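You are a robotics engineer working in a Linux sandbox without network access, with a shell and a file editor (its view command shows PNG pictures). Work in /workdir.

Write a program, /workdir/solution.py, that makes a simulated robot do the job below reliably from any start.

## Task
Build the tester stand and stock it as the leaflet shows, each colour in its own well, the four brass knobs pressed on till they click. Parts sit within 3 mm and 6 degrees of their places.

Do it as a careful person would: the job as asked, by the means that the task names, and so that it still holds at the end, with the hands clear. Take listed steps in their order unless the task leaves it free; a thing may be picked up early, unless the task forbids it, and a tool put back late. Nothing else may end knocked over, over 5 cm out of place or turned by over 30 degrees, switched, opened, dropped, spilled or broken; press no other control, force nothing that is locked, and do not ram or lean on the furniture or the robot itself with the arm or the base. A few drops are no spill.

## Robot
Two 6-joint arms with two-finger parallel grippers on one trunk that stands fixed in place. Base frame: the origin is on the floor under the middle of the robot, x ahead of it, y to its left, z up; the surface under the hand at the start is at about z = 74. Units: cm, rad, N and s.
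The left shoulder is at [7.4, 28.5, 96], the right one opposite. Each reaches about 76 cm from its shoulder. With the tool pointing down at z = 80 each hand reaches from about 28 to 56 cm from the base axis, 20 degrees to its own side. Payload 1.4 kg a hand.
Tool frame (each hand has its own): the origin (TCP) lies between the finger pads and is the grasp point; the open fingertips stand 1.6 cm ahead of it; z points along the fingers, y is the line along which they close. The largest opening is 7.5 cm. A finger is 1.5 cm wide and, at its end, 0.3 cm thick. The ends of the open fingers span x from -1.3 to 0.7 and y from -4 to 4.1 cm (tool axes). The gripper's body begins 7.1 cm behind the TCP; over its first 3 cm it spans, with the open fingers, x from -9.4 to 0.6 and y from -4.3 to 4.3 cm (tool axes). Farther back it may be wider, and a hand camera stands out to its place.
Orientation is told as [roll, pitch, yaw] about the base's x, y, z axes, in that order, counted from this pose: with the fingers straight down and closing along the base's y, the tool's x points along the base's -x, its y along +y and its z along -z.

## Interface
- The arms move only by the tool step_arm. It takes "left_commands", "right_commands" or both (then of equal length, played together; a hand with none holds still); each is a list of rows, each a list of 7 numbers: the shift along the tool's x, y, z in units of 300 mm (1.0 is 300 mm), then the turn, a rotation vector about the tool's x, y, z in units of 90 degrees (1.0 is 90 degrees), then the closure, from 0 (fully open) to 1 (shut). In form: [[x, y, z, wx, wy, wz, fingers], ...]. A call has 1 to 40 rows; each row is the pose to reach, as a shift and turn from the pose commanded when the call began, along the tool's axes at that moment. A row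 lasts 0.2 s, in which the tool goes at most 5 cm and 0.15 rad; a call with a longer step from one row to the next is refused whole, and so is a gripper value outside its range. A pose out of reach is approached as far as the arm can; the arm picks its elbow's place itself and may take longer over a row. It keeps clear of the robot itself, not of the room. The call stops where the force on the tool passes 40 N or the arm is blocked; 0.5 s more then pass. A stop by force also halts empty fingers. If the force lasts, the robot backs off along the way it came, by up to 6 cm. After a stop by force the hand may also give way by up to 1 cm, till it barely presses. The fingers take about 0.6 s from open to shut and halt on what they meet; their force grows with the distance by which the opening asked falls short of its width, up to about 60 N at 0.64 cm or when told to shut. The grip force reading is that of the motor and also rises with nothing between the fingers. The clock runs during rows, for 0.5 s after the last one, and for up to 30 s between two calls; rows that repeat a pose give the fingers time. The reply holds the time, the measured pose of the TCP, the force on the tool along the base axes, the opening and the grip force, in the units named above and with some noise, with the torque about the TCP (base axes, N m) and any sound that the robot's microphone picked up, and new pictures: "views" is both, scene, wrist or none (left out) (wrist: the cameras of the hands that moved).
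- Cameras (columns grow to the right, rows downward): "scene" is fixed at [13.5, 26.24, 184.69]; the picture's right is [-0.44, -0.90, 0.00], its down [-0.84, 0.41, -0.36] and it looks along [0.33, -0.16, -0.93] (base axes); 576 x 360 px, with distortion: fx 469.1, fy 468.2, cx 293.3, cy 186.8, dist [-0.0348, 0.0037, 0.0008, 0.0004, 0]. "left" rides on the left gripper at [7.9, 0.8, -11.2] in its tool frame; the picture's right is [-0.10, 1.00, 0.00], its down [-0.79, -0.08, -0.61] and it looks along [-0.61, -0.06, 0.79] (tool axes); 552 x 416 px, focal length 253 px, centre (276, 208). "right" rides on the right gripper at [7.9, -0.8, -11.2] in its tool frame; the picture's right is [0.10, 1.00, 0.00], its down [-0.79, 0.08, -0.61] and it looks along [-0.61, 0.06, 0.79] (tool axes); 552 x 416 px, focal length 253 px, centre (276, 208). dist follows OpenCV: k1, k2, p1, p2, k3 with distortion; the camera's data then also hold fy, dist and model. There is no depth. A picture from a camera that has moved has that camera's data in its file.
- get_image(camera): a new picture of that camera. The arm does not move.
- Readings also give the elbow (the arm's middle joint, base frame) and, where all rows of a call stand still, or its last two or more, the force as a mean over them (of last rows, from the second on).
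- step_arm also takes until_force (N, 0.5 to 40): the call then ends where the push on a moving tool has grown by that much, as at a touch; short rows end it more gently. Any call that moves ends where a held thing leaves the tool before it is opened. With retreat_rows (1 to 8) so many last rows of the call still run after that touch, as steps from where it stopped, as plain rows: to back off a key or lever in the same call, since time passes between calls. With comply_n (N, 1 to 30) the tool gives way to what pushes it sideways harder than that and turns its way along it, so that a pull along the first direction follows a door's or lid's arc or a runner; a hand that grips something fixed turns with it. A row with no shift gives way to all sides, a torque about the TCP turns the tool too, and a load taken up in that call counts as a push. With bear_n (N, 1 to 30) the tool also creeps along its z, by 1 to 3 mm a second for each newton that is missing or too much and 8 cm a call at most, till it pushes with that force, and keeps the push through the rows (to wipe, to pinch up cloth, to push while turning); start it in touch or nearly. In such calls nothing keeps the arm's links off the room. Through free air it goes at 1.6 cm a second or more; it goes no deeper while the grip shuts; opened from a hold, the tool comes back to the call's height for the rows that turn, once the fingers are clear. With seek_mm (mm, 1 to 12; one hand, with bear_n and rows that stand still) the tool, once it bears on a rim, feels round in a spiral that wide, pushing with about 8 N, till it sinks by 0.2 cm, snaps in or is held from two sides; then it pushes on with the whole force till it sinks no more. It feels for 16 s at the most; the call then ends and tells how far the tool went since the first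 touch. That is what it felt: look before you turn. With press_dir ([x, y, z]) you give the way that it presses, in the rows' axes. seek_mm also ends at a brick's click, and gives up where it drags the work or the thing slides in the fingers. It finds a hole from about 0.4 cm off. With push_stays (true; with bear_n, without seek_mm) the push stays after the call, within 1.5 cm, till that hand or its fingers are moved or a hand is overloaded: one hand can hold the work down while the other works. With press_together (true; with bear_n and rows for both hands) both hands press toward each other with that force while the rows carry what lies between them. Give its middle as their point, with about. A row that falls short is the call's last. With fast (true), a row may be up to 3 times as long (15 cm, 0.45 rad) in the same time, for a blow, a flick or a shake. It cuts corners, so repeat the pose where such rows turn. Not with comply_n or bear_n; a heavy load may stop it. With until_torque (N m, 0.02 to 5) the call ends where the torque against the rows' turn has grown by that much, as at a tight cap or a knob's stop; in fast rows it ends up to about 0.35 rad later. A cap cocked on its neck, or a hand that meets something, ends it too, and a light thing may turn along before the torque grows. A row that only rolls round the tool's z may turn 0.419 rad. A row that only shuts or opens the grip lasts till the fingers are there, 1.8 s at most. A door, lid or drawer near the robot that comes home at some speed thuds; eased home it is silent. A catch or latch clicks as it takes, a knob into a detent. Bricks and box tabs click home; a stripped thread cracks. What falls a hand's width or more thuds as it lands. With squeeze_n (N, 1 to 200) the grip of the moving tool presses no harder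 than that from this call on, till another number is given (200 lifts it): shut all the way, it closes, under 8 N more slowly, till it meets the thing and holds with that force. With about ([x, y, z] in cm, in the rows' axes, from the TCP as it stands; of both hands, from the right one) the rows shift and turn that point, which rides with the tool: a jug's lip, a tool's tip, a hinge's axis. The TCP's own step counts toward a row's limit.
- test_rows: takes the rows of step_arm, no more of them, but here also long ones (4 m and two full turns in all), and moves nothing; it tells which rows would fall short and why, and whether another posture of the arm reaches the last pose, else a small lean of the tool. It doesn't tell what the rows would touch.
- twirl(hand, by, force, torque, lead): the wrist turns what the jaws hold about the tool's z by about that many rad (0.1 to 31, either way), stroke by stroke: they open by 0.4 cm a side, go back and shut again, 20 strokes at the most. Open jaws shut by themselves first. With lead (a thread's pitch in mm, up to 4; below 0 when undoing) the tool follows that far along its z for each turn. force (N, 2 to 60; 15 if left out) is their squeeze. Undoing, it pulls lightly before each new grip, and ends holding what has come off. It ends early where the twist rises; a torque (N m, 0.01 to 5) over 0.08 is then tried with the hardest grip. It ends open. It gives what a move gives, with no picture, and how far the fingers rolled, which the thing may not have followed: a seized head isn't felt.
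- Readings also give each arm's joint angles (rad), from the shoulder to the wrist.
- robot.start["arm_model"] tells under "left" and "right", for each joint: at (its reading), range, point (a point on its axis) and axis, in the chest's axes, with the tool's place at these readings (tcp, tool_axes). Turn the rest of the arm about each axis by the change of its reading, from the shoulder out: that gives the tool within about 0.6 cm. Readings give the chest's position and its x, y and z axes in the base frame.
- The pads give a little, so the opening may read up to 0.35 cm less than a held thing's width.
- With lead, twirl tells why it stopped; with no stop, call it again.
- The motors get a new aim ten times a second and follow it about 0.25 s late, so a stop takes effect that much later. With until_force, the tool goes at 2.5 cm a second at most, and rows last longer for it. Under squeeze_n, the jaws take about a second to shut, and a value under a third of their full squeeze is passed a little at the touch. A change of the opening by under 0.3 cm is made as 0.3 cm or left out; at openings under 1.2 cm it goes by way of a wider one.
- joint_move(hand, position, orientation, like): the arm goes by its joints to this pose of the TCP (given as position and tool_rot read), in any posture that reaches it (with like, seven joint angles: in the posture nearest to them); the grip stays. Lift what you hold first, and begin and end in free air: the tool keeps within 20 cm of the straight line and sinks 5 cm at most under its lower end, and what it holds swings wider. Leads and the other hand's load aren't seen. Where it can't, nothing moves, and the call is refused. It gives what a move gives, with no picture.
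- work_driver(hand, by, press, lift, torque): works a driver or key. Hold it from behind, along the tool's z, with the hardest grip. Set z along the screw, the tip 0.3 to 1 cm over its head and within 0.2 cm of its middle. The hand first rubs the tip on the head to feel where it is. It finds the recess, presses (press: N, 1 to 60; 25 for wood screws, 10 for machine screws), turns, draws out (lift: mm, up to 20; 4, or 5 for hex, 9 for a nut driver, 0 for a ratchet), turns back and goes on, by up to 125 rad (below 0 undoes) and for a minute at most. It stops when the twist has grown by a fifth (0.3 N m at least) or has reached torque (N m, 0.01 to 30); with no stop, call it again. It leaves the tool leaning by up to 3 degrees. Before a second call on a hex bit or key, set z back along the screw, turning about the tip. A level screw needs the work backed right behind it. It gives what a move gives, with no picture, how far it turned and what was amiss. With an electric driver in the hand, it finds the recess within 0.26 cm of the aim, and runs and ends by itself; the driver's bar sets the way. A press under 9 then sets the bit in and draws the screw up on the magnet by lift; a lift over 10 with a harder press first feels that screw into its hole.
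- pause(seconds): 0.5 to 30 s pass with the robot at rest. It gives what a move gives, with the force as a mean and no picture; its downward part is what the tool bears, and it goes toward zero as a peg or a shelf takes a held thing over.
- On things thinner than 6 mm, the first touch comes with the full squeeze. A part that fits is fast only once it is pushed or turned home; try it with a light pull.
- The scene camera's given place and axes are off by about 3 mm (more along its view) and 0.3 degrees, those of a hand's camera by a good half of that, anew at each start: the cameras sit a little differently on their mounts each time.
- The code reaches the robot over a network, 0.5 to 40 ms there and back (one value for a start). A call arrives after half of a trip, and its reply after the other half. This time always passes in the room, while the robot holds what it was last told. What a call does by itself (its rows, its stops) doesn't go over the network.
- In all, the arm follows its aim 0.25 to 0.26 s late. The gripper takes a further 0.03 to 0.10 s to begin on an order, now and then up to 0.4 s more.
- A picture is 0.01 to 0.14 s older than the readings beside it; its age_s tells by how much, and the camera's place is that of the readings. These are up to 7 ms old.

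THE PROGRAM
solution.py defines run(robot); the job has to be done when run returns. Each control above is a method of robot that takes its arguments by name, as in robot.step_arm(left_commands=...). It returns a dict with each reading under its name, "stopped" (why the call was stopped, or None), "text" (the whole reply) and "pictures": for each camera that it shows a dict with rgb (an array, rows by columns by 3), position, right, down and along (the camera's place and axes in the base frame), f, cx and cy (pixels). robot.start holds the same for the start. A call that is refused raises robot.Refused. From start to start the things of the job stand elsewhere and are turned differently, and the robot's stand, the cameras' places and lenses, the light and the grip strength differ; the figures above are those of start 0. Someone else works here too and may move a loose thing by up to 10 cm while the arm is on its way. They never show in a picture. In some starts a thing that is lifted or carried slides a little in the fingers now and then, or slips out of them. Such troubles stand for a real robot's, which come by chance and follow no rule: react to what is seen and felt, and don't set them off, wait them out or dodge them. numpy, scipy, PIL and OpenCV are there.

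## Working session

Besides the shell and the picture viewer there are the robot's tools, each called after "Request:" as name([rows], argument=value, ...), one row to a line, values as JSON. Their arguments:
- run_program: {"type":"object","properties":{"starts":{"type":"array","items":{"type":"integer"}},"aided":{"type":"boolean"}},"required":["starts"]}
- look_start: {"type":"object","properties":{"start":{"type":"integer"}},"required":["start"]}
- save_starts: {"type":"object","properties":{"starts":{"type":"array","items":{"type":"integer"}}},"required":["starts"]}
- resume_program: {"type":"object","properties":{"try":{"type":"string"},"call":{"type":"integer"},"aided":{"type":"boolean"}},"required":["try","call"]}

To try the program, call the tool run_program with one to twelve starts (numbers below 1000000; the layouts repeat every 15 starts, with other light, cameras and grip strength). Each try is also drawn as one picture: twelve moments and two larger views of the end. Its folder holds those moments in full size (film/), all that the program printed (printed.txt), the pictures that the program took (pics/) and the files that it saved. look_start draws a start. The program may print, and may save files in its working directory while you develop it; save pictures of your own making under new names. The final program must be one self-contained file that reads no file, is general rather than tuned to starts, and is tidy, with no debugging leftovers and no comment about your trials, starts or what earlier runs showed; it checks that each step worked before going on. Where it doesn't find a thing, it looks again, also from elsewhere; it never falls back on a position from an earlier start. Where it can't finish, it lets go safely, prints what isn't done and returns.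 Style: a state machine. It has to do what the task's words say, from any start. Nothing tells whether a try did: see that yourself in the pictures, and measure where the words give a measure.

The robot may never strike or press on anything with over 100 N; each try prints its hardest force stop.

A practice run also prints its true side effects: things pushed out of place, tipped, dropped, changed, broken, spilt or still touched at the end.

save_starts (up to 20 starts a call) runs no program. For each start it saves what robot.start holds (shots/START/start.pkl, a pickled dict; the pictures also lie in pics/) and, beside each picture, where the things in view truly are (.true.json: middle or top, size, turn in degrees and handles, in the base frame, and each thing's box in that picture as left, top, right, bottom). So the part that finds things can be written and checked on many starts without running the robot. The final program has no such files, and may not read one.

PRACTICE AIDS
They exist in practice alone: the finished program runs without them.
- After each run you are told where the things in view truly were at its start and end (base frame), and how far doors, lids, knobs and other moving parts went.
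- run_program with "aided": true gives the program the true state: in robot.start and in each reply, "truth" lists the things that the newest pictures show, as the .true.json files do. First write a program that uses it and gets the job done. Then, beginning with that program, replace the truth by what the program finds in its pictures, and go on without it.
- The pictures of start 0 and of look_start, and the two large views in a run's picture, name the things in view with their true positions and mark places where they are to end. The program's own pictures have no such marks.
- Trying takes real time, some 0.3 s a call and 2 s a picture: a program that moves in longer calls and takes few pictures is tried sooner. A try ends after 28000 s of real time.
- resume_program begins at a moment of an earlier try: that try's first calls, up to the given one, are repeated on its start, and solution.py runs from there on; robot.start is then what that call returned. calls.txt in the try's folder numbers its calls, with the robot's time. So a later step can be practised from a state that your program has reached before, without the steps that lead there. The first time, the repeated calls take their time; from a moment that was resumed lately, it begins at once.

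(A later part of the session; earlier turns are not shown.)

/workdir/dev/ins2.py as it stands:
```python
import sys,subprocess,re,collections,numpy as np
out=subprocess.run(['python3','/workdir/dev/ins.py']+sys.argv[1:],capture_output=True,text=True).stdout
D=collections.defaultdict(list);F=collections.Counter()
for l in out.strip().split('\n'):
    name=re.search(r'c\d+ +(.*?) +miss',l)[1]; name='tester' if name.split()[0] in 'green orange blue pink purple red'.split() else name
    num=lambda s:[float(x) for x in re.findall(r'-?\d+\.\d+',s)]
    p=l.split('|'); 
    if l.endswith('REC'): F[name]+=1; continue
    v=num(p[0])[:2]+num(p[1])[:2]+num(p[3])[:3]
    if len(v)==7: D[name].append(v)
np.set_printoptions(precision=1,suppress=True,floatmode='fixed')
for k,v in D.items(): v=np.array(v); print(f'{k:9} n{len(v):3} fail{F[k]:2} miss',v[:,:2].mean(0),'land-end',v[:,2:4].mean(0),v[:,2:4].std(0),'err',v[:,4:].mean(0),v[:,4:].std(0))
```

```bash
cd /workdir && cat dev/ins.py; python3 dev/ins.py 035 blotter | cut -c1-200; python3 dev/ins2.py 035
```

```text
# ins.py RUN... [name filter]: each insertion: predicted miss, moves of the tool, result
import sys,re,glob,os,numpy as np
flt=[a for a in sys.argv[1:] if not a[0].isdigit()]
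for d in [d for a in sys.argv[1:] if a[0].isdigit() for d in sorted(glob.glob(f'/workdir/runs/{a}*'))]:
    L=open(d+'/log.txt').read().split('\n')
    for i,l in enumerate(L):
        m=re.match(r'== c(\d+) t\d+ INSERT (.*) \(',l)
        if not m or flt and not any(f in m[2] for f in flt): continue
        miss=re.search(r'\[(.*?)\] h(.*)',L[i-1]); P=[];res='';err=''
        for k in L[i+1:]:
            if k.startswith('== '): res=k.split()[3]; break
            p=re.search(r' (sink.follow|sink.bear|wiggle) .*dq\[(.*?)\] p\[(.*?)\]',k)
            if p: P.append((p[1][-4],np.array(p[3].split(),float),p[2]))
            if 'error' in k: err=re.search(r'\[(.*?)\]',k)[1]
        end=P[-1][1]
        f=lambda v:' '.join(f'{x:4.1f}' for x in v)
        print(os.path.basename(d)[2:].replace('start',''),f'c{m[1]:4}',f'{m[2][:8]:8}','miss',f(np.array(miss[1].split(),float)[:2]),'h',miss[2],'| land-end',f((P[0][1]-end)*10),'| b1',f((P[1][1]-end)*10) if len(P)>1 else '',''.join(p[0] for p in P).replace('l','').replace('b','.').replace('g','~'),'| err',f(np.array(err.split(),float)[:3]),res[:3])
5_63 c557  blotter  miss -0.1  0.1 h 0.75 | land-end  0.2  0.0 10.9 | b1  0.2  0.1  3.8 ... | err -0.0 -0.3  0.1 REL
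5_63 c583  blotter  miss -0.8 -0.1 h 0.80 | land-end  0.1  0.4  9.8 | b1 -0.1  0.3  3.0 ... | err  0.0 -0.3 -0.0 REL
5_63 c615  blotter  miss -0.1 -0.4 h 0.91 | land-end  0.2  0.6 10.9 | b1  0.0  0.5  4.2 ... | err -0.2 -0.1  0.1 REL
5_63 c641  blotter  miss  0.3 -0.4 h 0.80 | land-end -0.5  0.2 11.6 | b1 -0.3  0.1  3.8 ... | err -0.1  0.1 -0.1 REL
5_64 c528  blotter  miss -0.1  0.3 h 0.76 | land-end -0.8 -0.3 11.0 | b1 -0.7 -0.5  4.2 ... | err  0.9 -0.5 -0.2 REL
5_64 c554  blotter  miss -0.2  0.6 h 0.93 | land-end -1.2 -0.9 11.3 | b1 -0.8 -0.7  4.5 ... | err  1.3 -0.4 -0.3 REL
5_64 c579  blotter  miss  0.6  0.0 h 0.71 | land-end -0.9 -0.6 12.0 | b1 -0.1 -0.1 10.6 .... | err  1.0 -0.3 -0.3 REL
5_64 c608  blotter  miss  0.3 -0.7 h 0.84 | land-end -0.4  0.0 11.2 | b1  0.1 -0.4  4.1 ... | err  1.3 -0.0 -0.1 REL
5_65 c583  blotter  miss -0.3 -0.6 h 0.80 | land-end  0.8  0.3 12.0 | b1  0.7  0.0 11.6 .~... | err  0.1 -0.1 -0.2 REL
5_65 c614  blotter  miss -0.2  0.1 h 0.77 | land-end -0.3  0.1 10.9 | b1 -0.2 -0.1  3.1 ... | err  0.6 -0.0 -0.3 REL
5_65 c640  blotter  miss  0.3 -0.6 h 0.70 | land-end  0.0  0.8 10.6 | b1 -0.1  0.5  1.3 ... | err -0.1 -0.1  0.1 REL
5_65 c666  blotter  miss  0.1 -0.0 h 0.57 | land-end  0.2 -0.2 11.3 | b1  0.2  0.2  2.7 ... | err  0.1  0.2 -0.1 REL
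5_66 c509  blotter  miss -0.0  0.1 h 0.81 | land-end  0.3  0.1 12.6 | b1  0.2  0.4  9.2 .... | err  0.1 -0.0 -0.3 REL
5_66 c535  blotter  miss  0.1 -0.5 h 0.78 | land-end -0.1  0.8 11.0 | b1 -0.2  0.1  3.4 ... | err  0.2 -0.3 -0.1 REL
5_66 c562  blotter  miss -0.0 -0.1 h 0.94 | land-end  9.8  2.6  8.6 | b1  9.8  2.5  8.6 .~..~~~~~ | err -11.7 -2.4  3.8 REC
5_66 c643  blotter  miss  0.4  0.1 h 0.48 | land-end  3.4  0.5 17.5 | b1  3.4  0.8 16.7 ..~~~. | err 27.8  0.0 -7.0 REC
5_66 c663  blotter  miss -0.3  0.5 h 0.77 | land-end  4.9  1.5 18.2 | b1  4.7  1.4 17.5 ..~~~. | err 30.6 -0.8 -7.1 REC
5_66 c684  blotter  miss  0.0 -0.0 h 0.78 | land-end  6.7  1.9 18.6 | b1  6.6  1.8 18.3 .~~~. | err 31.2 -1.6 -7.0 REC
5_66 c702  blotter  miss  0.0  0.4 h 0.71 | land-end  5.0  2.4 12.1 | b1  4.7  2.4 11.9 .~~~~.. | err 23.1 -3.7 -0.4 REC
5_66 c724  blotter  miss -0.4 -0.1 h 0.93 | land-end  3.1  3.5 12.7 | b1  2.4  3.6 11.4 ...~~~~.. | err 20.6 -6.9 -0.4 GIV
5_66 c757  blotter  miss -0.2  0.3 h 0.74 | land-end  0.9  0.0 12.2 | b1  0.8 -0.1 11.9 .~.. | err -0.4 -0.2 -0.0 REL
5_67 c588  blotter  miss  0.0 -0.2 h 0.80 | land-end  0.3  1.0 11.9 | b1  0.3  1.0 11.9 .~~... | err -0.0 -0.8 -0.1 REL
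5_67 c619  blotter  miss -0.0 -0.2 h 0.85 | land-end  0.3  0.2 12.7 | b1  0.2  0.3 12.7 .~~~~.. | err  0.8  0.2 -0.1 REL
5_67 c648  blotter  miss -0.7  0.2 h 0.83 | land-end  0.5  0.4 10.8 | b1  0.0  0.1  2.8 ... | err  0.3 -0.5 -0.3 REL
5_67 c678  blotter  miss -0.2  0.1 h 0.60 | land-end  0.1 -0.3 11.5 | b1  0.2 -0.3 11.4 .~... | err  0.3 -0.4 -0.2 REL
5_68 c572  blotter  miss  0.4  0.2 h 0.90 | land-end -0.3 -0.4 11.0 | b1 -0.4 -0.4  5.6 ... | err  0.5 -0.3  0.1 REL
5_68 c600  blotter  miss -0.7 -0.1 h 0.65 | land-end  0.2  0.2 10.9 | b1  0.2  0.1  4.1 ... | err  0.3 -0.3 -0.3 REL
5_68 c631  blotter  miss -0.0 -0.1 h 0.68 | land-end -0.3  0.3 11.4 | b1 -0.2  0.0  5.3 ... | err -0.2 -0.2 -0.1 REL
5_68 c659  blotter  miss -0.6 -0.3 h 0.76 | land-end -0.3  0.1 10.7 | b1 -0.1  0.0  3.1 ... | err  0.9 -0.0 -0.3 REL
5_69 c591  blotter  miss -0.3 -0.4 h 0.75 | land-end  0.3  0.0 13.1 | b1 -0.5 -0.9 10.9 .... | err  1.0  0.5 -0.4 REL
5_69 c620  blotter  miss -0.3 -0.3 h 0.76 | land-end  0.7  1.9 13.0 | b1  0.3  1.3 11.6 ..~~~~... | err  0.0 -0.3  0.0 REL
5_69 c652  blotter  miss  0.4 -0.1 h 1.02 | land-end -3.5 -1.7  0.6 | b1 -3.5 -1.6  0.6 .~~~ | err  4.7  1.5 12.2 REC
5_69 c669  blotter  miss  0.3 -0.3 h 0.88 | land-end  0.7  0.6 11.2 | b1 -0.5 -0.1  9.7 .... | err -0.3 -0.4  0.5 REL
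5_69 c696  blotter  miss -0.8  0.1 h 0.82 | land-end  0.4 -0.1 11.5 | b1 -0.1 -0.1  3.9 ... | err  0.5 -0.4 -0.0 REL
5_70 c635  blotter  miss  0.1 -0.2 h 0.95 | land-end -0.5 -0.2 11.3 | b1 -0.2  0.2  5.1 ... | err -0.0 -0.1 -0.2 REL
5_70 c667  blotter  miss -0.4 -0.2 h 0.75 | land-end -0.5  0.3 11.5 | b1 -0.1  0.4  5.0 ... | err  1.0 -0.6 -0.5 REL
5_70 c694  blotter  miss -0.2 -0.7 h 0.82 | land-end  0.4  0.1 10.9 | b1 -0.2 -0.1  3.3 ... | err -0.1  0.1  0.0 REL
5_70 c721  blotter  miss -0.5  0.2 h 0.81 | land-end  0.2  0.4 11.1 | b1 -0.2  0.1  3.3 ... | err  0.0 -0.5 -0.1 REL
5_71 c594  blotter  miss -0.6  0.0 h 0.93 | land-end  0.1  0.2 10.9 | b1 -0.1  0.2  3.2 ... | err  0.1 -0.1 -0.1 REL
5_71 c620  blotter  miss -0.3  0.2 h 0.73 | land-end -0.4  0.5 11.4 | b1 -0.2  0.5  3.7 ... | err -0.1 -0.4  0.1 REL
5_71 c647  blotter  miss  0.1 -0.1 h 0.72 | land-end  0.1  0.2 10.7 | b1  0.2  0.2  3.7 ... | err -0.4 -0.1  0.2 REL
5_71 c674  blotter  miss -0.5 -0.4 h 0.81 | land-end  0.0 -0.5 10.3 | b1  0.2 -0.3  2.8 ... | err  0.5  0.2  4.1 REL
5_72 c559  blotter  miss -0.1 -0.6 h 0.72 | land-end  0.1  0.3 11.2 | b1 -0.4 -0.1  6.1 ... | err -0.2 -0.0 -0.1 REL
5_72 c588  blotter  miss  0.6 -0.8 h 0.74 | land-end -0.5  0.6 11.7 | b1 -0.6  0.7 11.6 .~... | err  0.2 -0.1  0.0 REL
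5_72 c620  blotter  miss  0.5 -0.6 h 0.83 | land-end  0.5  1.3 12.9 | b1 -0.6 -0.1 11.1 .... | err -0.0  0.2  0.1 REL
5_72 c647  blotter  miss -0.2 -0.6 h 0.77 | land-end  0.2  1.0 14.0 | b1 -1.0 -0.4 11.7 .... | err  0.1  0.1 -0.0 REL
5_73 c649  blotter  miss  0.0  0.6 h 0.88 | land-end -0.5 -0.2 11.5 | b1 -0.2 -0.3  6.8 .... | err  0.6 -0.4 -0.2 REL
5_73 c676  blotter  miss  0.2 -0.6 h 0.68 | land-end -0.2  0.5 11.7 | b1 -0.3  0.3  5.5 ... | err  0.2  0.1  3.9 REL
5_73 c701  blotter  miss -0.3 -0.2 h 0.92 | land-end  0.1  0.1 11.4 | b1 -0.2  0.1  5.8 ... | err  0.3  0.2 -0.1 REL
5_73 c727  blotter  miss  0.4 -0.1 h 0.79 | land-end -1.4  0.3  0.7 | b1 -1.4 -0.1  0.7 .~~~ | err  1.4 -0.9 11.6 REC
5_73 c744  blotter  miss  0.1 -0.1 h 0.88 | land-end  0.8  0.4 13.3 | b1  0.8  0.4 13.3 .~... | err -0.1 -0.1 -0.1 REL
5_74 c701  blotter  miss  0.6  0.6 h 0.83 | land-end  0.1  0.4 11.4 | b1  0.1 -0.1  5.1 ... | err -0.7 -0.7  0.2 REL
5_74 c731  blotter  miss -0.2  0.1 h 0.61 | land-end -7.0  5.7  0.5 | b1 -6.9  5.6  0.6 .~~~~ | err  7.8 -11.5 12.0 REC
5_74 c753  blotter  miss -0.4  0.5 h 0.80 | land-end  0.1 -0.2 11.7 | b1 -0.5 -0.4  3.1 ... | err  0.3 -0.2 -0.1 REL
5_74 c788  blotter  miss  0.6 -0.4 h 0.67 | land-end  0.5  0.2 11.1 | b1  0.1  0.1  1.0 ... | err -0.3  0.0 -0.0 REL
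5_74 c817  blotter  miss -0.1 -0.6 h 0.58 | land-end -0.3  0.0  7.7 | b1 -0.2  0.0  0.6 .. | err -0.6  0.1  0.0 REL
side pan  n 31 fail 0 miss [-0.1  0.0] land-end [0.2 0.1] [0.7 0.5] err [ 0.0 -0.3  0.4] [0.5 0.3 0.3]
plain sh  n 12 fail 1 miss [0.2 0.1] land-end [ 0.7 -0.3] [0.8 0.6] err [-0.6  0.4  0.4] [0.4 0.4 0.1]
slotted   n 12 fail 0 miss [0.1 0.1] land-end [ 0.0 -0.1] [0.9 0.6] err [-0.1 -0.2  0.5] [0.4 0.5 0.3]
knob      n 48 fail11 miss [-0.1  0.0] land-end [-0.1 -0.1] [0.6 0.7] err [0.0 0.2 1.0] [0.6 0.5 0.6]
name boa  n 12 fail 0 miss [ 0.1 -0.1] land-end [0.1 0.3] [0.7 0.5] err [0.4 0.1 0.1] [0.3 0.5 0.4]
tester    n 72 fail 3 miss [-0.0 -0.0] land-end [0.4 0.3] [0.5 0.5] err [-0.5 -0.1  0.2] [0.4 0.3 0.2]
blotter   n 48 fail 8 miss [-0.1 -0.1] land-end [0.1 0.3] [0.6 0.7] err [ 0.6 -0.3  0.1] [2.9 1.0 0.8]
jar       n 12 fail 2 miss [0.0 0.2] land-end [-0.4 -0.2] [0.6 0.4] err [ 0.3 -0.2  1.1] [0.4 0.4 0.7]
```

```bash
cd /workdir && python3 dev/ins.py 035 034 knob jar | grep -v " \.\.\.\? |" | cut -c1-200
```

```text
5_63 c288  knob     miss -0.4 -0.1 h 0.45 | land-end  0.7  0.7 11.1 | b1 -0.8 -0.6  7.8 ..... | err  0.7  0.7  0.3 PRE
5_63 c666  jar      miss -0.0 -0.4 h 0.83 | land-end  0.1 -5.4  1.4 | b1  0.0 -5.5  1.3 .~~~ | err -0.1  8.5  8.6 REC
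5_65 c224  knob     miss -0.1  0.6 h 0.55 | land-end  0.6 -1.0  8.3 | b1  0.4 -1.6  6.8 .... | err  1.0  1.5  0.6 PRE
5_65 c695  jar      miss -0.1  0.2 h 0.74 | land-end -0.5  0.5  6.5 | b1  0.0  0.7  6.3 .~.. | err  0.8 -0.2  2.0 REL
5_66 c167  knob     miss -0.5  0.3 h 0.55 | land-end -0.1 -0.7  5.7 | b1  0.7  1.6  5.1 .~. | err -0.4 -0.4  1.7 PRE
5_66 c237  knob     miss -0.1 -0.3 h 0.70 | land-end  0.2  0.3  6.1 | b1  0.2  0.3  5.5 .~.. | err -1.0 -0.4  1.1 PRE
5_67 c236  knob     miss -0.4 -0.0 h 0.38 | land-end  0.2  0.0  8.7 | b1 -1.2 -0.7  6.4 .... | err  1.0  0.6  0.5 PRE
5_67 c271  knob     miss -0.2  0.7 h 0.63 | land-end  0.9 -0.6 10.2 | b1  0.2 -1.2  8.0 ..... | err -0.6  0.1  0.1 PRE
5_67 c299  knob     miss -0.1 -0.3 h 0.82 | land-end  0.7  0.7  6.8 | b1  1.1  0.5  6.6 .~.. | err -0.5  0.0  1.7 PRE
5_67 c708  jar      miss -0.0  0.0 h 0.59 | land-end -0.5  1.6  1.2 | b1 -0.5  1.5  1.2 .~~~ | err  0.8 -1.9  7.4 REC
5_68 c222  knob     miss -0.7 -0.1 h 0.53 | land-end  0.1  0.4  7.7 | b1  0.5  0.9  5.6 .... | err -0.9 -0.7  0.2 PRE
5_69 c211  knob     miss -0.1  0.1 h 0.87 | land-end -6.0 -2.4  9.0 | b1 -6.0 -2.4  9.0 .~~..~~.. | err  7.4  5.8  0.4 REC
5_69 c239  knob     miss  0.3 -0.8 h 0.46 | land-end -0.7 -0.1  8.7 | b1 -1.7 -0.5  7.5 .... | err  0.9  0.8 -0.8 PRE
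5_69 c304  knob     miss  0.3 -0.4 h 0.80 | land-end  7.8  3.2 10.1 | b1  7.5  3.0  9.7 .~~~.. | err -8.7 -4.0 -0.4 REC
5_69 c324  knob     miss  0.1 -0.2 h 0.82 | land-end  1.5  0.7  6.3 | b1  1.4  0.9  6.3 .~.. | err -1.3  0.2  1.8 PRE
5_70 c201  knob     miss -0.0  0.4 h 0.25 | land-end  0.0 -0.7  9.7 | b1 -1.7 -2.6  7.3 .... | err -0.4  0.4  1.7 PRE
5_70 c229  knob     miss  0.3  0.1 h 0.94 | land-end  6.6  3.8 10.2 | b1  6.7  3.8 10.3 .~~.... | err -7.8 -5.3 -0.2 REC
5_70 c249  knob     miss  0.0 -0.1 h 0.96 | land-end -4.2 -2.0 10.9 | b1 -4.1 -2.1 11.0 .~.~~... | err  6.8  5.2  0.0 REC
5_70 c271  knob     miss  0.3 -0.0 h 0.92 | land-end  7.1  1.0 10.8 | b1  7.0  1.0 10.8 .~.~~~... | err -8.9 -0.5 -1.4 REC
5_70 c292  knob     miss -0.1  0.2 h 0.97 | land-end -0.6 -0.2 10.9 | b1 -1.0 -0.6  8.7 .... | err  1.2  0.3 -0.9 PRE
5_71 c316  knob     miss -0.4 -0.7 h 0.71 | land-end -3.8 -3.0  7.6 | b1 -3.8 -3.0  7.6 .~~... | err  6.7  6.4  1.0 REC
5_71 c341  knob     miss -0.3  0.2 h 0.61 | land-end  0.5  0.6  8.6 | b1  0.2  0.2  7.5 ..~.. | err -0.2 -0.2  1.2 PRE
5_72 c183  knob     miss  0.2  0.6 h 0.46 | land-end -1.8 -2.1  8.3 | b1 -2.0 -2.3  7.7 .~.. | err -0.2 -0.6  1.4 PRE
5_72 c273  knob     miss -0.4  0.2 h 0.77 | land-end  0.5 -0.2  7.3 | b1  0.2  0.0  6.9 .~.. | err -0.9  0.1  1.8 PRE
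5_73 c253  knob     miss -0.4  0.4 h 0.76 | land-end  9.1 -2.5 10.5 | b1  9.1 -2.4 10.5 .~~~.. | err -9.6  8.2  0.3 REC
5_73 c306  knob     miss -0.1 -0.6 h 0.84 | land-end  7.6  6.2 10.5 | b1  7.5  6.3 10.5 .~.~~.. | err -8.6 -5.5  0.1 REC
5_73 c331  knob     miss  0.4 -0.2 h 0.77 | land-end  8.2  4.6  9.7 | b1  8.1  4.5  9.4 .~~.. | err -11.0 -1.3  0.6 REC
5_74 c240  knob     miss  0.1 -0.7 h 0.88 | land-end -1.9 -4.7  7.9 | b1 -1.7 -4.4  8.2 .~~. | err  3.5  7.6  1.5 REC
5_74 c272  knob     miss  0.6 -0.2 h 1.12 | land-end -0.7 -2.1  0.0 | b1 -0.4 -2.3  0.1 .~~~ | err  REL
5_74 c343  knob     miss  0.0 -0.1 h 0.96 | land-end -0.3  0.1  6.9 | b1 -1.1 -0.6  5.4 ..... | err  0.4  0.4  1.3 PRE
5_74 c380  knob     miss -0.1 -0.3 h 0.48 | land-end -0.3  0.5  7.9 | b1 -0.2  0.3  7.7 .~.. | err -0.3  0.3  1.1 PRE
5_74 c412  knob     miss -0.2 -0.6 h 0.84 | land-end  0.4  1.0  9.6 | b1  0.6  0.8  9.8 .~... | err  0.3  0.3  0.8 PRE
5_74 c841  jar      miss  0.3  0.4 h 0.68 | land-end  0.4 -0.1  6.4 | b1  0.5  0.0  6.5 .~. | err  0.8 -0.3  2.0 REL
4_51 c190  knob     miss -0.6 -0.1 h 0.39 | land-end  0.1 -0.8  5.0 | b1  1.2  1.4  4.1 ..~. | err  0.0  1.0  1.4 PRE
4_51 c222  knob     miss -0.8 -0.1 h 0.84 | land-end  1.1  0.8  7.8 | b1 -0.5  0.0  5.2 .... | err  0.6  0.4  1.1 PRE
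4_51 c251  knob     miss  0.1 -0.1 h 0.81 | land-end  0.0 -1.1  8.4 | b1 -1.0 -2.0  6.9 .... | err -0.8  0.7  1.2 PRE
4_51 c281  knob     miss -0.1  0.7 h 0.51 | land-end  0.6 -0.1  8.2 | b1  0.2 -0.2  6.7 .... | err  0.1 -0.0  1.2 PRE
4_51 c626  jar      miss -0.4  0.1 h 0.81 | land-end -0.4 -0.4  5.8 | b1 -0.5 -0.4  5.1 .... | err  0.7  0.5  0.8 REL
4_52 c187  knob     miss -0.2 -0.2 h 0.63 | land-end -0.4  0.1  7.5 | b1  0.4  1.5  5.2 ..~.. | err -0.3 -0.0  0.5 PRE
4_52 c216  knob     miss -0.2 -0.3 h 0.64 | land-end -0.4  0.2  6.2 | b1 -0.4  0.3  3.3 .... | err  0.8  0.8  0.6 PRE
4_52 c1249 jar      miss -0.3 -0.1 h 0.90 | land-end  0.7  0.3 10.8 | b1 -0.1 -0.5  6.4 .... | err -0.6 -0.2  0.6 REL
4_53 c201  knob     miss  0.2  0.7 h 0.50 | land-end -0.7 -1.3  6.2 | b1 -0.6 -0.8  5.6 .... | err  0.3  0.9  1.7 PRE
4_53 c299  knob     miss -0.2 -0.5 h 0.84 | land-end  9.2 -3.6  8.3 | b1  9.2 -3.8  8.4 .~~~.. | err -10.7  9.0  0.1 REC
4_54 c193  knob     miss  0.5  0.5 h 0.74 | land-end -1.1 -2.9  5.9 | b1 -1.5 -3.2  2.0 .... | err -0.2  0.6  0.7 PRE
4_54 c261  knob     miss  0.2 -0.9 h 0.51 | land-end  0.0  0.6  8.4 | b1  0.0  0.6  7.7 ..... | err -1.2 -0.2 -0.1 PRE
4_54 c734  jar      miss -0.0  0.1 h 0.70 | land-end  0.8  0.1  7.9 | b1  0.9  0.5  6.9 .... | err -0.0 -0.4  0.7 REL
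4_55 c209  knob     miss  0.0  0.5 h 0.36 | land-end -0.6 -1.7  5.1 | b1 -0.3 -1.4  4.9 .~. | err -0.4  0.7  1.8 PRE
4_55 c740  jar      miss -0.4  0.1 h 0.70 | land-end -0.1  0.2  5.7 | b1 -0.2  0.1  5.3 .~.. | err  0.4 -0.3  3.3 REL
4_56 c216  knob     miss -0.7  0.2 h 0.54 | land-end  0.5 -0.1  6.0 | b1  1.0  0.2  5.5 .~. | err  0.1 -0.0  0.9 PRE
4_56 c278  knob     miss -0.3 -0.3 h 0.85 | land-end  0.5 -0.1  7.0 | b1  0.5  0.2  5.7 .... | err  0.1 -0.1  1.4 PRE
4_57 c193  knob     miss -0.1 -0.5 h 0.51 | land-end -0.2 -1.4 12.3 | b1 -1.7 -2.6  5.6 .... | err  0.2  2.1  2.4 PRE
4_57 c306  knob     miss -0.1  0.3 h 0.82 | land-end  7.7  7.2  8.0 | b1  7.8  7.1  8.0 .~~~.. | err -6.5 -12.7  0.3 REC
4_57 c325  knob     miss  0.3 -0.1 h 0.87 | land-end  1.3  0.8  7.8 | b1  2.0  1.1  8.0 .~... | err -1.0  0.2  2.2 PRE
4_57 c799  jar      miss -0.3 -0.2 h 0.40 | land-end -0.4 -0.3  6.2 | b1 -0.3 -0.4  6.1 .~.. | err  0.4  0.8  2.2 REL
4_58 c699  jar      miss  0.5 -0.4 h 0.81 | land-end -0.2  0.1  7.7 | b1  0.4  0.7  7.6 .~... | err -0.3 -0.2  0.6 REL
4_59 c216  knob     miss  0.3 -0.2 h 0.25 | land-end -0.4  0.1  9.3 | b1 -2.5 -1.9  6.6 ..~. | err  1.1  0.4  1.1 PRE
4_59 c245  knob     miss -0.4  0.7 h 0.72 | land-end  0.3  0.3  8.7 | b1  0.0  0.0  8.0 ..~... | err -0.4 -0.0  1.8 PRE
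4_59 c284  knob     miss  0.3 -0.2 h 0.59 | land-end -0.4  0.9 13.6 | b1 -2.6 -1.9  7.9 ..... | err  0.2  0.3  1.4 PRE
4_59 c756  jar      miss  0.3 -0.5 h 0.87 | land-end  0.4  0.1  8.8 | b1 -0.6 -0.2  6.1 .... | err  0.8 -0.2  1.7 REL
4_60 c194  knob     miss -0.6 -0.3 h 0.53 | land-end -0.5 -0.2 11.5 | b1 -2.9 -2.7  8.0 .... | err  1.2  2.1  0.5 PRE
4_60 c224  knob     miss -0.5  0.5 h 0.92 | land-end  0.1  0.5  7.3 | b1 -0.7  0.0  4.8 .... | err  0.5  0.1  0.8 PRE
4_60 c254  knob     miss  0.1  0.6 h 0.54 | land-end -1.2 -1.4  8.9 | b1 -1.6 -1.9  6.1 .... | err  0.1  1.0  1.1 PRE
4_60 c283  knob     miss -0.4 -0.7 h 0.80 | land-end  7.4  4.6  8.7 | b1  7.4  4.6  8.7 .~~. | err -7.9 -4.8 -0.4 REC
4_60 c751  jar      miss -0.6  0.0 h 0.67 | land-end -9.1  5.8 -3.3 | b1 -9.1  5.5 -3.4 .~~~ | err  REL
4_60 c780  jar      miss -0.1  0.6 h 0.83 | land-end -3.8 -3.6  0.3 | b1 -3.9 -3.6  0.3 .~~~ | err  7.1  1.3  8.2 REC
4_61 c274  knob     miss  0.1 -0.1 h 0.67 | land-end  0.3  0.4  6.4 | b1 -0.1  0.1  4.5 ..~. | err -0.2  0.8  1.3 PRE
4_61 c305  knob     miss  0.4  0.0 h 0.42 | land-end -0.9  0.4 10.4 | b1 -1.8  0.6  7.0 ..~.. | err  0.9  0.2  1.4 PRE
4_61 c342  knob     miss -0.2  0.9 h 0.63 | land-end  8.0  1.4 10.7 | b1  7.8  1.3 10.3 .~~.. | err -9.0  3.6 -0.6 REC
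4_61 c392  knob     miss  0.4  0.3 h 0.75 | land-end -1.9 -4.9  7.6 | b1 -2.1 -5.3  7.3 .~~..~~.. | err  5.7  8.4  1.3 REC
4_61 c856  jar      miss  0.2  0.7 h 0.60 | land-end  0.3 -0.5  6.8 | b1  0.3 -0.5  6.9 .~.. | err -0.5 -0.2  1.2 REL
4_62 c192  knob     miss -0.4 -0.4 h 0.41 | land-end  0.3 -1.5 11.4 | b1 -0.1 -2.3  5.2 .... | err  1.1  1.7  0.8 PRE
4_62 c221  knob     miss -0.6  0.5 h 0.93 | land-end -0.3  0.8  7.2 | b1 -0.7  0.3  4.4 .... | err  0.9  0.2  1.2 PRE
4_62 c678  jar      miss -0.2  0.5 h 0.96 | land-end  1.3  0.9 10.7 | b1  0.9 -0.3  6.6 ..~... | err -0.8 -0.6  0.5 REL
```

```bash
cd /workdir && grep -n "^==" runs/035_start66/log.txt | tail -12; tail -42 runs/035_start66/log.txt | cut -c1-330; cat dev/fin.py
```

```text
1344:== c764 t1579 RELEASE blotter holder (2)
1352:== c768 t1585 PLAN jar (1)
1355:== c768 t1585 PICK jar (1)
1365:== c776 t1604 CARRY jar (1)
1372:== c781 t1628 ALIGN jar (1)
1381:== c785 t1634 INSERT jar (1)
1391:== c791 t1640 RELEASE jar (1)
1398:== c795 t1646 PLAN  (0)
1399:== c795 t1646 INSPECT  (0)
1405:== c800 t1663 STRAIGHTEN  (0)
1423:== c813 t1689 FINISH  (0)
1426:== end c815 t1699
  c789 1638.5 r sink.bear n2 dq[ 0  2 -4  4  1  2] p[39.62  5.85 79.71] w4.18 F[-0.6, 0.2, 6.4] 
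     sunk 0.79 of 0.8
  c790 1639.2 r insert.rest n1 dq[ 0 -3  1 -2  2 -2] p[39.66  5.85 79.73] w4.18 F[-1.1, 0.1, 1.5] 
   pic c791 l: base 0.59/459/0.4 [ 0.3 -0.4  0.1 -0.1  0.   0. ]; !base 0.60/459/0.3 [ 0.3 -0.5  0.1 -0.1  0.1 -0. ]; jar 0.69/48/0.9 [-1.1  1.1  0.3  0.6  0.9 -0.1]; !jar 0.67/48/1.0 [-1.3  1.2  0.3  0.8  1.2 -0.1]; !jar 0.73/48/0.8 [-1.8  1.4  0.2  1.2  1.7 -0. ]
   pic c791 r: base 0.82/579/0.8 [-0.1 -0.3  0.   0.2 -0.   0. ]; jar 0.93/56/0.7 [ 0.3 -0.4  0.  -0.5 -0.4 -0. ]
     error jar [ 0.1  0.3  0.8  0.2  0.4 27.2] [0.09 0.44]
== c791 t1640 RELEASE jar (1)
  c792 1641.6 r let_go.rest n1 dq[0 0 0 0 0 0] p[39.62  5.91 79.78] w4.18 F[0.8, 2.0, 0.3] 
  c793 1642.9 r let_go.rest n3 dq[ 0  2 -6  3  5  0] p[39.77  5.92 79.91] w6.17 F[-2.0, -2.4, -0.4] 
  c794 1644.8 r straight.follow n7 dq[ 12 -55 -65 129   0  12] p[39.03  5.93 83.95] w6.17 F[1.3, -1.1, -2.9] 
   pic c795 l: base 0.64/732/0.7 [ 0.5 -0.4  0.5 -0.1  0.1  0.1]; !base 0.64/734/0.5 [ 0.5 -0.5  0.5 -0.2  0.1  0.1]; jar 0.70/91/0.4 [ 0.7  0.1  0.1  0.1 -0.3 -0. ]
   pic c795 r: base 0.76/979/1.2 [-0.5  1.3  0.2  0.2  0.2  0.2]; jar 0.84/88/0.9 [-0.2  0.1  0.1 -0.4 -0.5  2.1]
     error jar [ 0.3  0.3  0.9  0.1 -0.  28.3] [0.1  0.12]
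== c795 t1646 PLAN  (0)
== c795 t1646 INSPECT  (0)
  c796 1651.9 r travel.follow n24 dq[ -819 -1107   840   199  -224  -986] p[ 29.06 -29.95 101.07] w6.17 F[5.1, 1.2, 2.6] 
  c797 1656.8 l travel.follow n22 dq[-1004  -939  -158   587 -1209 -1954] p[ 22.57  14.26 103.87] w7.49 F[0.9, -0.7, 2.4] 
   pic c798 l: base 0.72/2290/3.1; !blotter 0.17/81/0.3; !blotter 0.26/81/2.9
  c799 1662.0 r travel.follow n12 dq[ 544  -62  354 -710   81  113] p[ 32.79 -14.64  95.66] w7.46 F[3.1, 1.5, 2.4] 
   pic c798 l: !blotter 0.17/81/0.3; !blotter 0.26/81/2.9; !blotter 0.57/94/1.0; !blotter 0.59/94/0.8; !jar 0.60/91/0.9
== c800 t1663 STRAIGHTEN  (0)
  c801 1669.1 l travel.follow n22 dq[  606  1420 -1288    12  1084  1460] p[53.33 -0.52 99.59] w3.6 F[-10.2, 2.9, -4.5] 
   pic c802 l: !base 0.65/639/3.5; name bo 0.84/106/1.9 [ 1.6 -0.6  0.6  0.3  5.5 -0.2]
      true [ 8.1   0.14 16.3 ] z[84.1, 96.6] yaw0 est [ 8.24  0.03 16.32] yaw-0.1
  c803 1672.6 l straight.follow n8 dq[ -32   39  134 -187    4  -48] p[53.71 -2.37 94.88] w3.6 F[2.3, 0.6, 1.6] 
  c804 app 0345 left[ -7   1 -12  -3  -2  -8] [ 0.1 -4.   3.2] drift[ 0 -6  0 -3  5 -2]
  c805 app 123 left[ 1  5 -8 20  1  3] [-2.1  1.6 -1.3] drift[ 0 -4 -2  1  5 -2]
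  c806 app 3 left[ 2 -2  3 -4  1 -2] [0.7 0.6 0.5] drift[ 0 -4 -2  0  5 -2]
   pic c807 l: name bo 0.71/77/1.8 [-0.3 -0.3 -0.  -0.1 -0.6  0. ]
      true [ 8.1   0.14 16.3 ] z[84.1, 96.6] yaw0 est [ 8.15  0.04 16.34] yaw0.0
     miss 1.1 [-1.2  1.   0.1 -0.3  0.9 -0.1] h-0.09
  c808 1682.0 l straighten.rest n10 dq[-1  0  1 -4  0 -2] p[53.62 -2.76 95.06] w0.6 F[5.6, -3.1, 2.0] 
  c809 1682.7 l let_go.rest n1 dq[ 0 -2  3 -1  0  0] p[53.59 -2.76 94.98] w0.6 F[3.5, -1.2, 0.7] 
  c810 1684.0 l let_go.rest n3 dq[-1 -1  3 -3  0 -1] p[53.57 -2.79 94.9 ] w3.6 F[1.9, 0.2, 0.3] 
  c811 1686.4 l straight.follow n9 dq[  45    5 -216  253   20   62] p[ 53.54  -0.56 100.07] w3.6 F[-10.9, 3.0, -3.4] 
  c812 1687.9 l travel.follow n5 dq[ -1  22 -43  28 -11 -13] p[ 53.66  -0.52 100.03] w3.6 F[3.4, -0.3, 3.2] 
   pic c813 l: !base 0.58/574/5.5; !base 0.58/573/2.1; !tray 0.58/71/0.7; easel 0.91/230/3.1; name bo 0.76/106/1.8 [ 1.5 -0.2  0.1  0.1 -6.2 -0.3]
      true [ 7.3   0.13 16.3 ] z[84.1, 96.6] yaw0 est [ 7.52  0.03 16.36] yaw-0.0
== c813 t1689 FINISH  (0)
  c814 1696.0 l travel.follow n29 dq[  455 -1145  1255   130  -786  -940] p[ 28.95  30.19 101.06] w7.49 F[2.9, -0.5, 3.2] 
  c815 1698.7 r travel.follow n11 dq[-534   66 -352  709  -73 -108] p[ 28.94 -29.84 100.83] w7.46 F[-3.4, 1.4, -3.2] 
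== end c815 t1699
# fin.py RUN... : last true offsets (mm at the centre / tilt) of each part from its nominal place (aided runs only)
import pickle,glob,sys,numpy as np,re
NOM={'side panel':[(3,12.5,6.4),(3,-12.5,6.4)],'plain shelf':[(.15,0,6.1)],'slotted shelf':[(5.75,0,10.5)],'name board':[(7.65,0,16.35)],
 'holder':[(-6.6,y,5.4) for y in(-10,-6,-2,2)],'jar':[(-6.6,9,4.1)],'tester':[(x,y,z) for x,z in((5.03,14.4),(.15,10.0)) for y in (7,0,-7)],'knob':[(x,y,z) for x,z in((.15,7.7),(5.25,12.1)) for y in(12.5,-12.5)]}
for d in sorted(sum([glob.glob(f'/workdir/runs/{a}_*') for a in sys.argv[1:]],[])):
    rec=pickle.load(open(d+'/rec.pkl','rb')); last={}; base=None
    for c in rec:
        T=c['r'].get('truth') or []
        b=[t for t in T if t['name'].endswith('base')]
        if b: base=b[0]
        if not base: continue
        a=np.radians(base['yaw']+90); a=a if np.cos(a)>0 else a+np.pi
        for t in T:
            for k,ps in NOM.items():
                if t['name'].endswith(k):
                    v=np.array(t['centre'])-[*base['centre'][:2],74]; p=np.array([np.cos(a)*v[0]+np.sin(a)*v[1],-np.sin(a)*v[0]+np.cos(a)*v[1],v[2]])
                    e=np.linalg.norm(p-ps,axis=1); i=e.argmin()
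                    if e[i]<1.5: last[k,i]=(e[i]*10,t.get('tilt',0))
    print(d[-7:],' | '.join(k[:6]+' '+' '.join(f"{last[k,i][0]:.0f}/{last[k,i][1]}" if (k,i) in last else '-' for i in range(len(ps))) for k,ps in NOM.items()))
```

```bash
cd /workdir && for s in 63 64 65 66 67 68 69 70 71 72 73 74; do echo "--- $s"; awk '/STRAIGHTEN/{p=1} p' runs/035_start$s/log.txt | grep -v "travel\|straight.follow\|app \|rest" | cut -c1-200 | head -12; done
```

```text
--- 63
== c695 t1418 STRAIGHTEN  (0)
   pic c697 l: name bo 0.88/107/1.7 [-0.3  0.3  0.8 -0.   4.  -0.4]
      true [ 8.04 -0.04 16.3 ] z[84.1, 96.6] yaw0 est [ 8.12 -0.1  16.34] yaw-0.3
   pic c700 l: name bo 0.82/55/0.7 [ 0.3 -0.  -0.  -0.   0.   0.2]
      true [ 8.04 -0.04 16.3 ] z[84.1, 96.6] yaw0 est [ 8.14 -0.1  16.34] yaw-0.3
     miss 1.2 [ 0.4  0.8  1.6 -0.2 -0.1  0.1] h0.10
   pic c706 l: !base 0.64/237/0.6; name bo 0.78/109/1.6 [ 0.5 -0.1  0.5  0.1 -5.  -0.2]
      true [ 7.53 -0.09 16.3 ] z[84.1, 96.6] yaw0 est [ 7.61 -0.1  16.37] yaw-0.3
== c706 t1441 FINISH  (0)
== end c708 t1451
--- 64
== c649 t1309 STRAIGHTEN  (0)
   pic c651 l: name bo 0.92/102/0.6 [-0.  -0.1  0.3  0.1 -0.1  0.1]
      true [ 7.54  0.11 16.3 ] z[84.1, 96.6] yaw0 est [ 7.62 -0.04 16.33] yaw-0.2
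== c651 t1315 FINISH  (0)
== end c653 t1324
--- 65
== c711 t1451 STRAIGHTEN  (0)
   pic c713 l: name bo 0.94/107/1.3 [-0.5  0.1  0.5 -0.   3.6 -0. ]
      true [ 8.08  0.02 16.3 ] z[84.1, 96.6] yaw0 est [ 8.13 -0.03 16.36] yaw-0.2
   pic c717 l: name bo 0.89/38/1.2 [-0.6 -0.1 -0.1  0.   0.4  0.2]
      true [ 8.08  0.02 16.3 ] z[84.1, 96.6] yaw0 est [ 8.12 -0.03 16.36] yaw-0.1
     miss 0.8 [ 0.  -0.5  0.4  0.8 -0.9 -0.2] h0.02
   pic c723 l: !base 0.67/249/0.8; name bo 0.87/108/1.8 [ 0.2 -0.1  0.7 -0.  -4.9 -0.3]
      true [ 7.67  0.01 16.3 ] z[84.1, 96.6] yaw0 est [ 7.59 -0.03 16.39] yaw-0.2
== c723 t1476 FINISH  (0)
== end c725 t1487
--- 66
== c800 t1663 STRAIGHTEN  (0)
   pic c802 l: !base 0.65/639/3.5; name bo 0.84/106/1.9 [ 1.6 -0.6  0.6  0.3  5.5 -0.2]
      true [ 8.1   0.14 16.3 ] z[84.1, 96.6] yaw0 est [ 8.24  0.03 16.32] yaw-0.1
   pic c807 l: name bo 0.71/77/1.8 [-0.3 -0.3 -0.  -0.1 -0.6  0. ]
      true [ 8.1   0.14 16.3 ] z[84.1, 96.6] yaw0 est [ 8.15  0.04 16.34] yaw0.0
     miss 1.1 [-1.2  1.   0.1 -0.3  0.9 -0.1] h-0.09
   pic c813 l: !base 0.58/574/5.5; !base 0.58/573/2.1; !tray 0.58/71/0.7; easel 0.91/230/3.1; name bo 0.76/106/1.8 [ 1.5 -0.2  0.1  0.1 -6.2 -0.3]
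      true [ 7.3   0.13 16.3 ] z[84.1, 96.6] yaw0 est [ 7.52  0.03 16.36] yaw-0.0
== c813 t1689 FINISH  (0)
== end c815 t1699
--- 67
== c746 t1537 STRAIGHTEN  (0)
   pic c748 l: name bo 0.88/104/0.4 [-0.5 -0.2  0.   0.  -0.  -0. ]
      true [ 8.01 -0.02 16.3 ] z[84.1, 96.6] yaw0 est [ 8.14  0.03 16.24] yaw-0.2
   pic c752 l: name bo 0.71/109/1.4 [-0.1  0.5  0.8  0.4  0.1  0.2]
      true [ 8.01 -0.02 16.3 ] z[84.1, 96.6] yaw0 est [ 8.15  0.03 16.26] yaw-0.0
     miss 0.8 [-0.3 -0.8  0.6  0.3 -0.4 -0.3] h0.02
   pic c758 l: !base 0.68/533/0.5; name bo 0.95/104/1.3 [ 0.4 -0.4  0.3  0.1 -4.7 -0.1]
      true [ 7.61  0.   16.3 ] z[84.1, 96.6] yaw0 est [ 7.65  0.02 16.28] yaw-0.1
== c758 t1561 FINISH  (0)
== end c760 t1571
--- 68
== c698 t1450 STRAIGHTEN  (0)
   pic c700 l: name bo 0.97/104/1.1 [-0.7 -0.3  0.  -0.1  4.   0. ]
      true [ 8.09 -0.21 16.3 ] z[84.1, 96.6] yaw0 est [ 8.13 -0.09 16.32] yaw-0.1
   pic c704 l: name bo 0.98/82/2.7 [-1.3 -0.4  0.1  0.1  0.3 -0.4]
      true [ 8.09 -0.21 16.3 ] z[84.1, 96.6] yaw0 est [ 8.09 -0.1  16.33] yaw-0.3
     miss 0.6 [ 0.3 -0.7 -0.1  0.2 -0.1  0.1] h0.02
   pic c710 l: name bo 0.96/106/1.7 [-0.3  0.1 -0.1 -0.1 -4.4  0.3]
      true [ 7.58 -0.22 16.3 ] z[84.1, 96.6] yaw0 est [ 7.61 -0.09 16.35] yaw-0.2
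== c710 t1475 FINISH  (0)
== end c712 t1484
--- 69
== c737 t1527 STRAIGHTEN  (0)
   pic c739 l: name bo 0.90/107/0.5 [-0.1  0.2  0.3  0.1  0.1  0. ]
      true [ 7.61  0.1  16.3 ] z[84.1, 96.6] yaw0 est [ 7.64  0.04 16.34] yaw0.1
== c739 t1534 FINISH  (0)
== end c741 t1544
--- 70
== c761 t1544 STRAIGHTEN  (0)
   pic c763 l: name bo 0.97/105/1.1 [-0.4 -0.1  0.2 -0.   3.9  0.1]
      true [ 8.2  -0.09 16.3 ] z[84.1, 96.6] yaw0 est [ 8.14 -0.07 16.37] yaw0.0
   pic c768 l: name bo 0.99/83/3.6 [-1.4 -0.6 -0.1 -0.1  0.3 -0.6]
      true [ 8.2  -0.09 16.3 ] z[84.1, 96.6] yaw0 est [ 8.1  -0.08 16.37] yaw-0.3
     miss 1.6 [-0.1 -1.9  0.6  0.7 -0.5  0.1] h0.02
   pic c774 l: name bo 0.96/108/1.4 [-1.  -0.2 -0.1 -0.  -1.1  0.3]
      true [ 8.   -0.08 16.3 ] z[84.1, 96.6] yaw0 est [ 7.92 -0.08 16.38] yaw-0.3
   pic c777 l: name bo 0.99/88/1.5 [ 0.2 -0.2 -0.2 -0.  -0.2  0.2]
      true [ 8.   -0.08 16.3 ] z[84.1, 96.6] yaw0 est [ 7.92 -0.08 16.38] yaw-0.2
     miss 0.4 [-0.3 -0.3  0.  -0.   0.1 -0.3] h-0.02
   pic c783 l: !base 0.63/308/0.9; name bo 0.96/105/1.3 [ 0.5 -0.2 -0.3  0.  -5.   0. ]
--- 71
== c718 t1488 STRAIGHTEN  (0)
   pic c720 l: !tray 0.57/61/0.6; name bo 0.91/104/1.2 [-0.9 -0.2  0.1 -0.1  3.8  0.2]
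      true [ 8.04  0.11 16.3 ] z[84.1, 96.6] yaw0 est [ 8.17  0.01 16.35] yaw-0.2
   pic c723 l: name bo 1.00/80/2.6 [-1.4 -0.2  0.2  0.   0.4 -0.3]
      true [ 8.04  0.11 16.3 ] z[84.1, 96.6] yaw0 est [ 8.13 -0.   16.36] yaw-0.4
     miss 0.7 [-0.4 -0.3  0.9  0.1 -0.1 -0. ] h0.02
   pic c729 l: name bo 0.93/104/1.6 [-0.1  0.1 -0.2 -0.  -4.3  0.3]
      true [ 7.63  0.08 16.3 ] z[84.1, 96.6] yaw0 est [ 7.67  0.   16.38] yaw-0.3
== c729 t1511 FINISH  (0)
== end c731 t1520
--- 72
== c694 t1448 STRAIGHTEN  (0)
   pic c696 l: name bo 0.87/102/0.5 [ 0.3  0.2  0.3 -0.   0.1  0.1]
      true [ 7.6   0.07 16.3 ] z[84.1, 96.6] yaw0 est [ 7.66  0.07 16.34] yaw-0.1
== c696 t1456 FINISH  (0)
== end c698 t1466
--- 73
== c788 t1639 STRAIGHTEN  (0)
   pic c790 l: name bo 0.95/105/0.5 [ 0.2  0.1  0.4  0.1 -0.1  0.1]
      true [ 7.74 -0.01 16.3 ] z[84.1, 96.6] yaw0 est [ 7.7   0.01 16.32] yaw0.0
== c790 t1647 FINISH  (0)
== end c792 t1657
--- 74
== c856 t1756 STRAIGHTEN  (0)
   pic c858 l: name bo 0.95/109/1.4 [-0.1  0.7  0.9  0.1 -0.1  0.2]
      true [ 7.65 -0.09 16.3 ] z[84.1, 96.6] yaw0 est [ 7.66 -0.01 16.31] yaw-0.2
== c858 t1763 FINISH  (0)
== end c860 t1773
```

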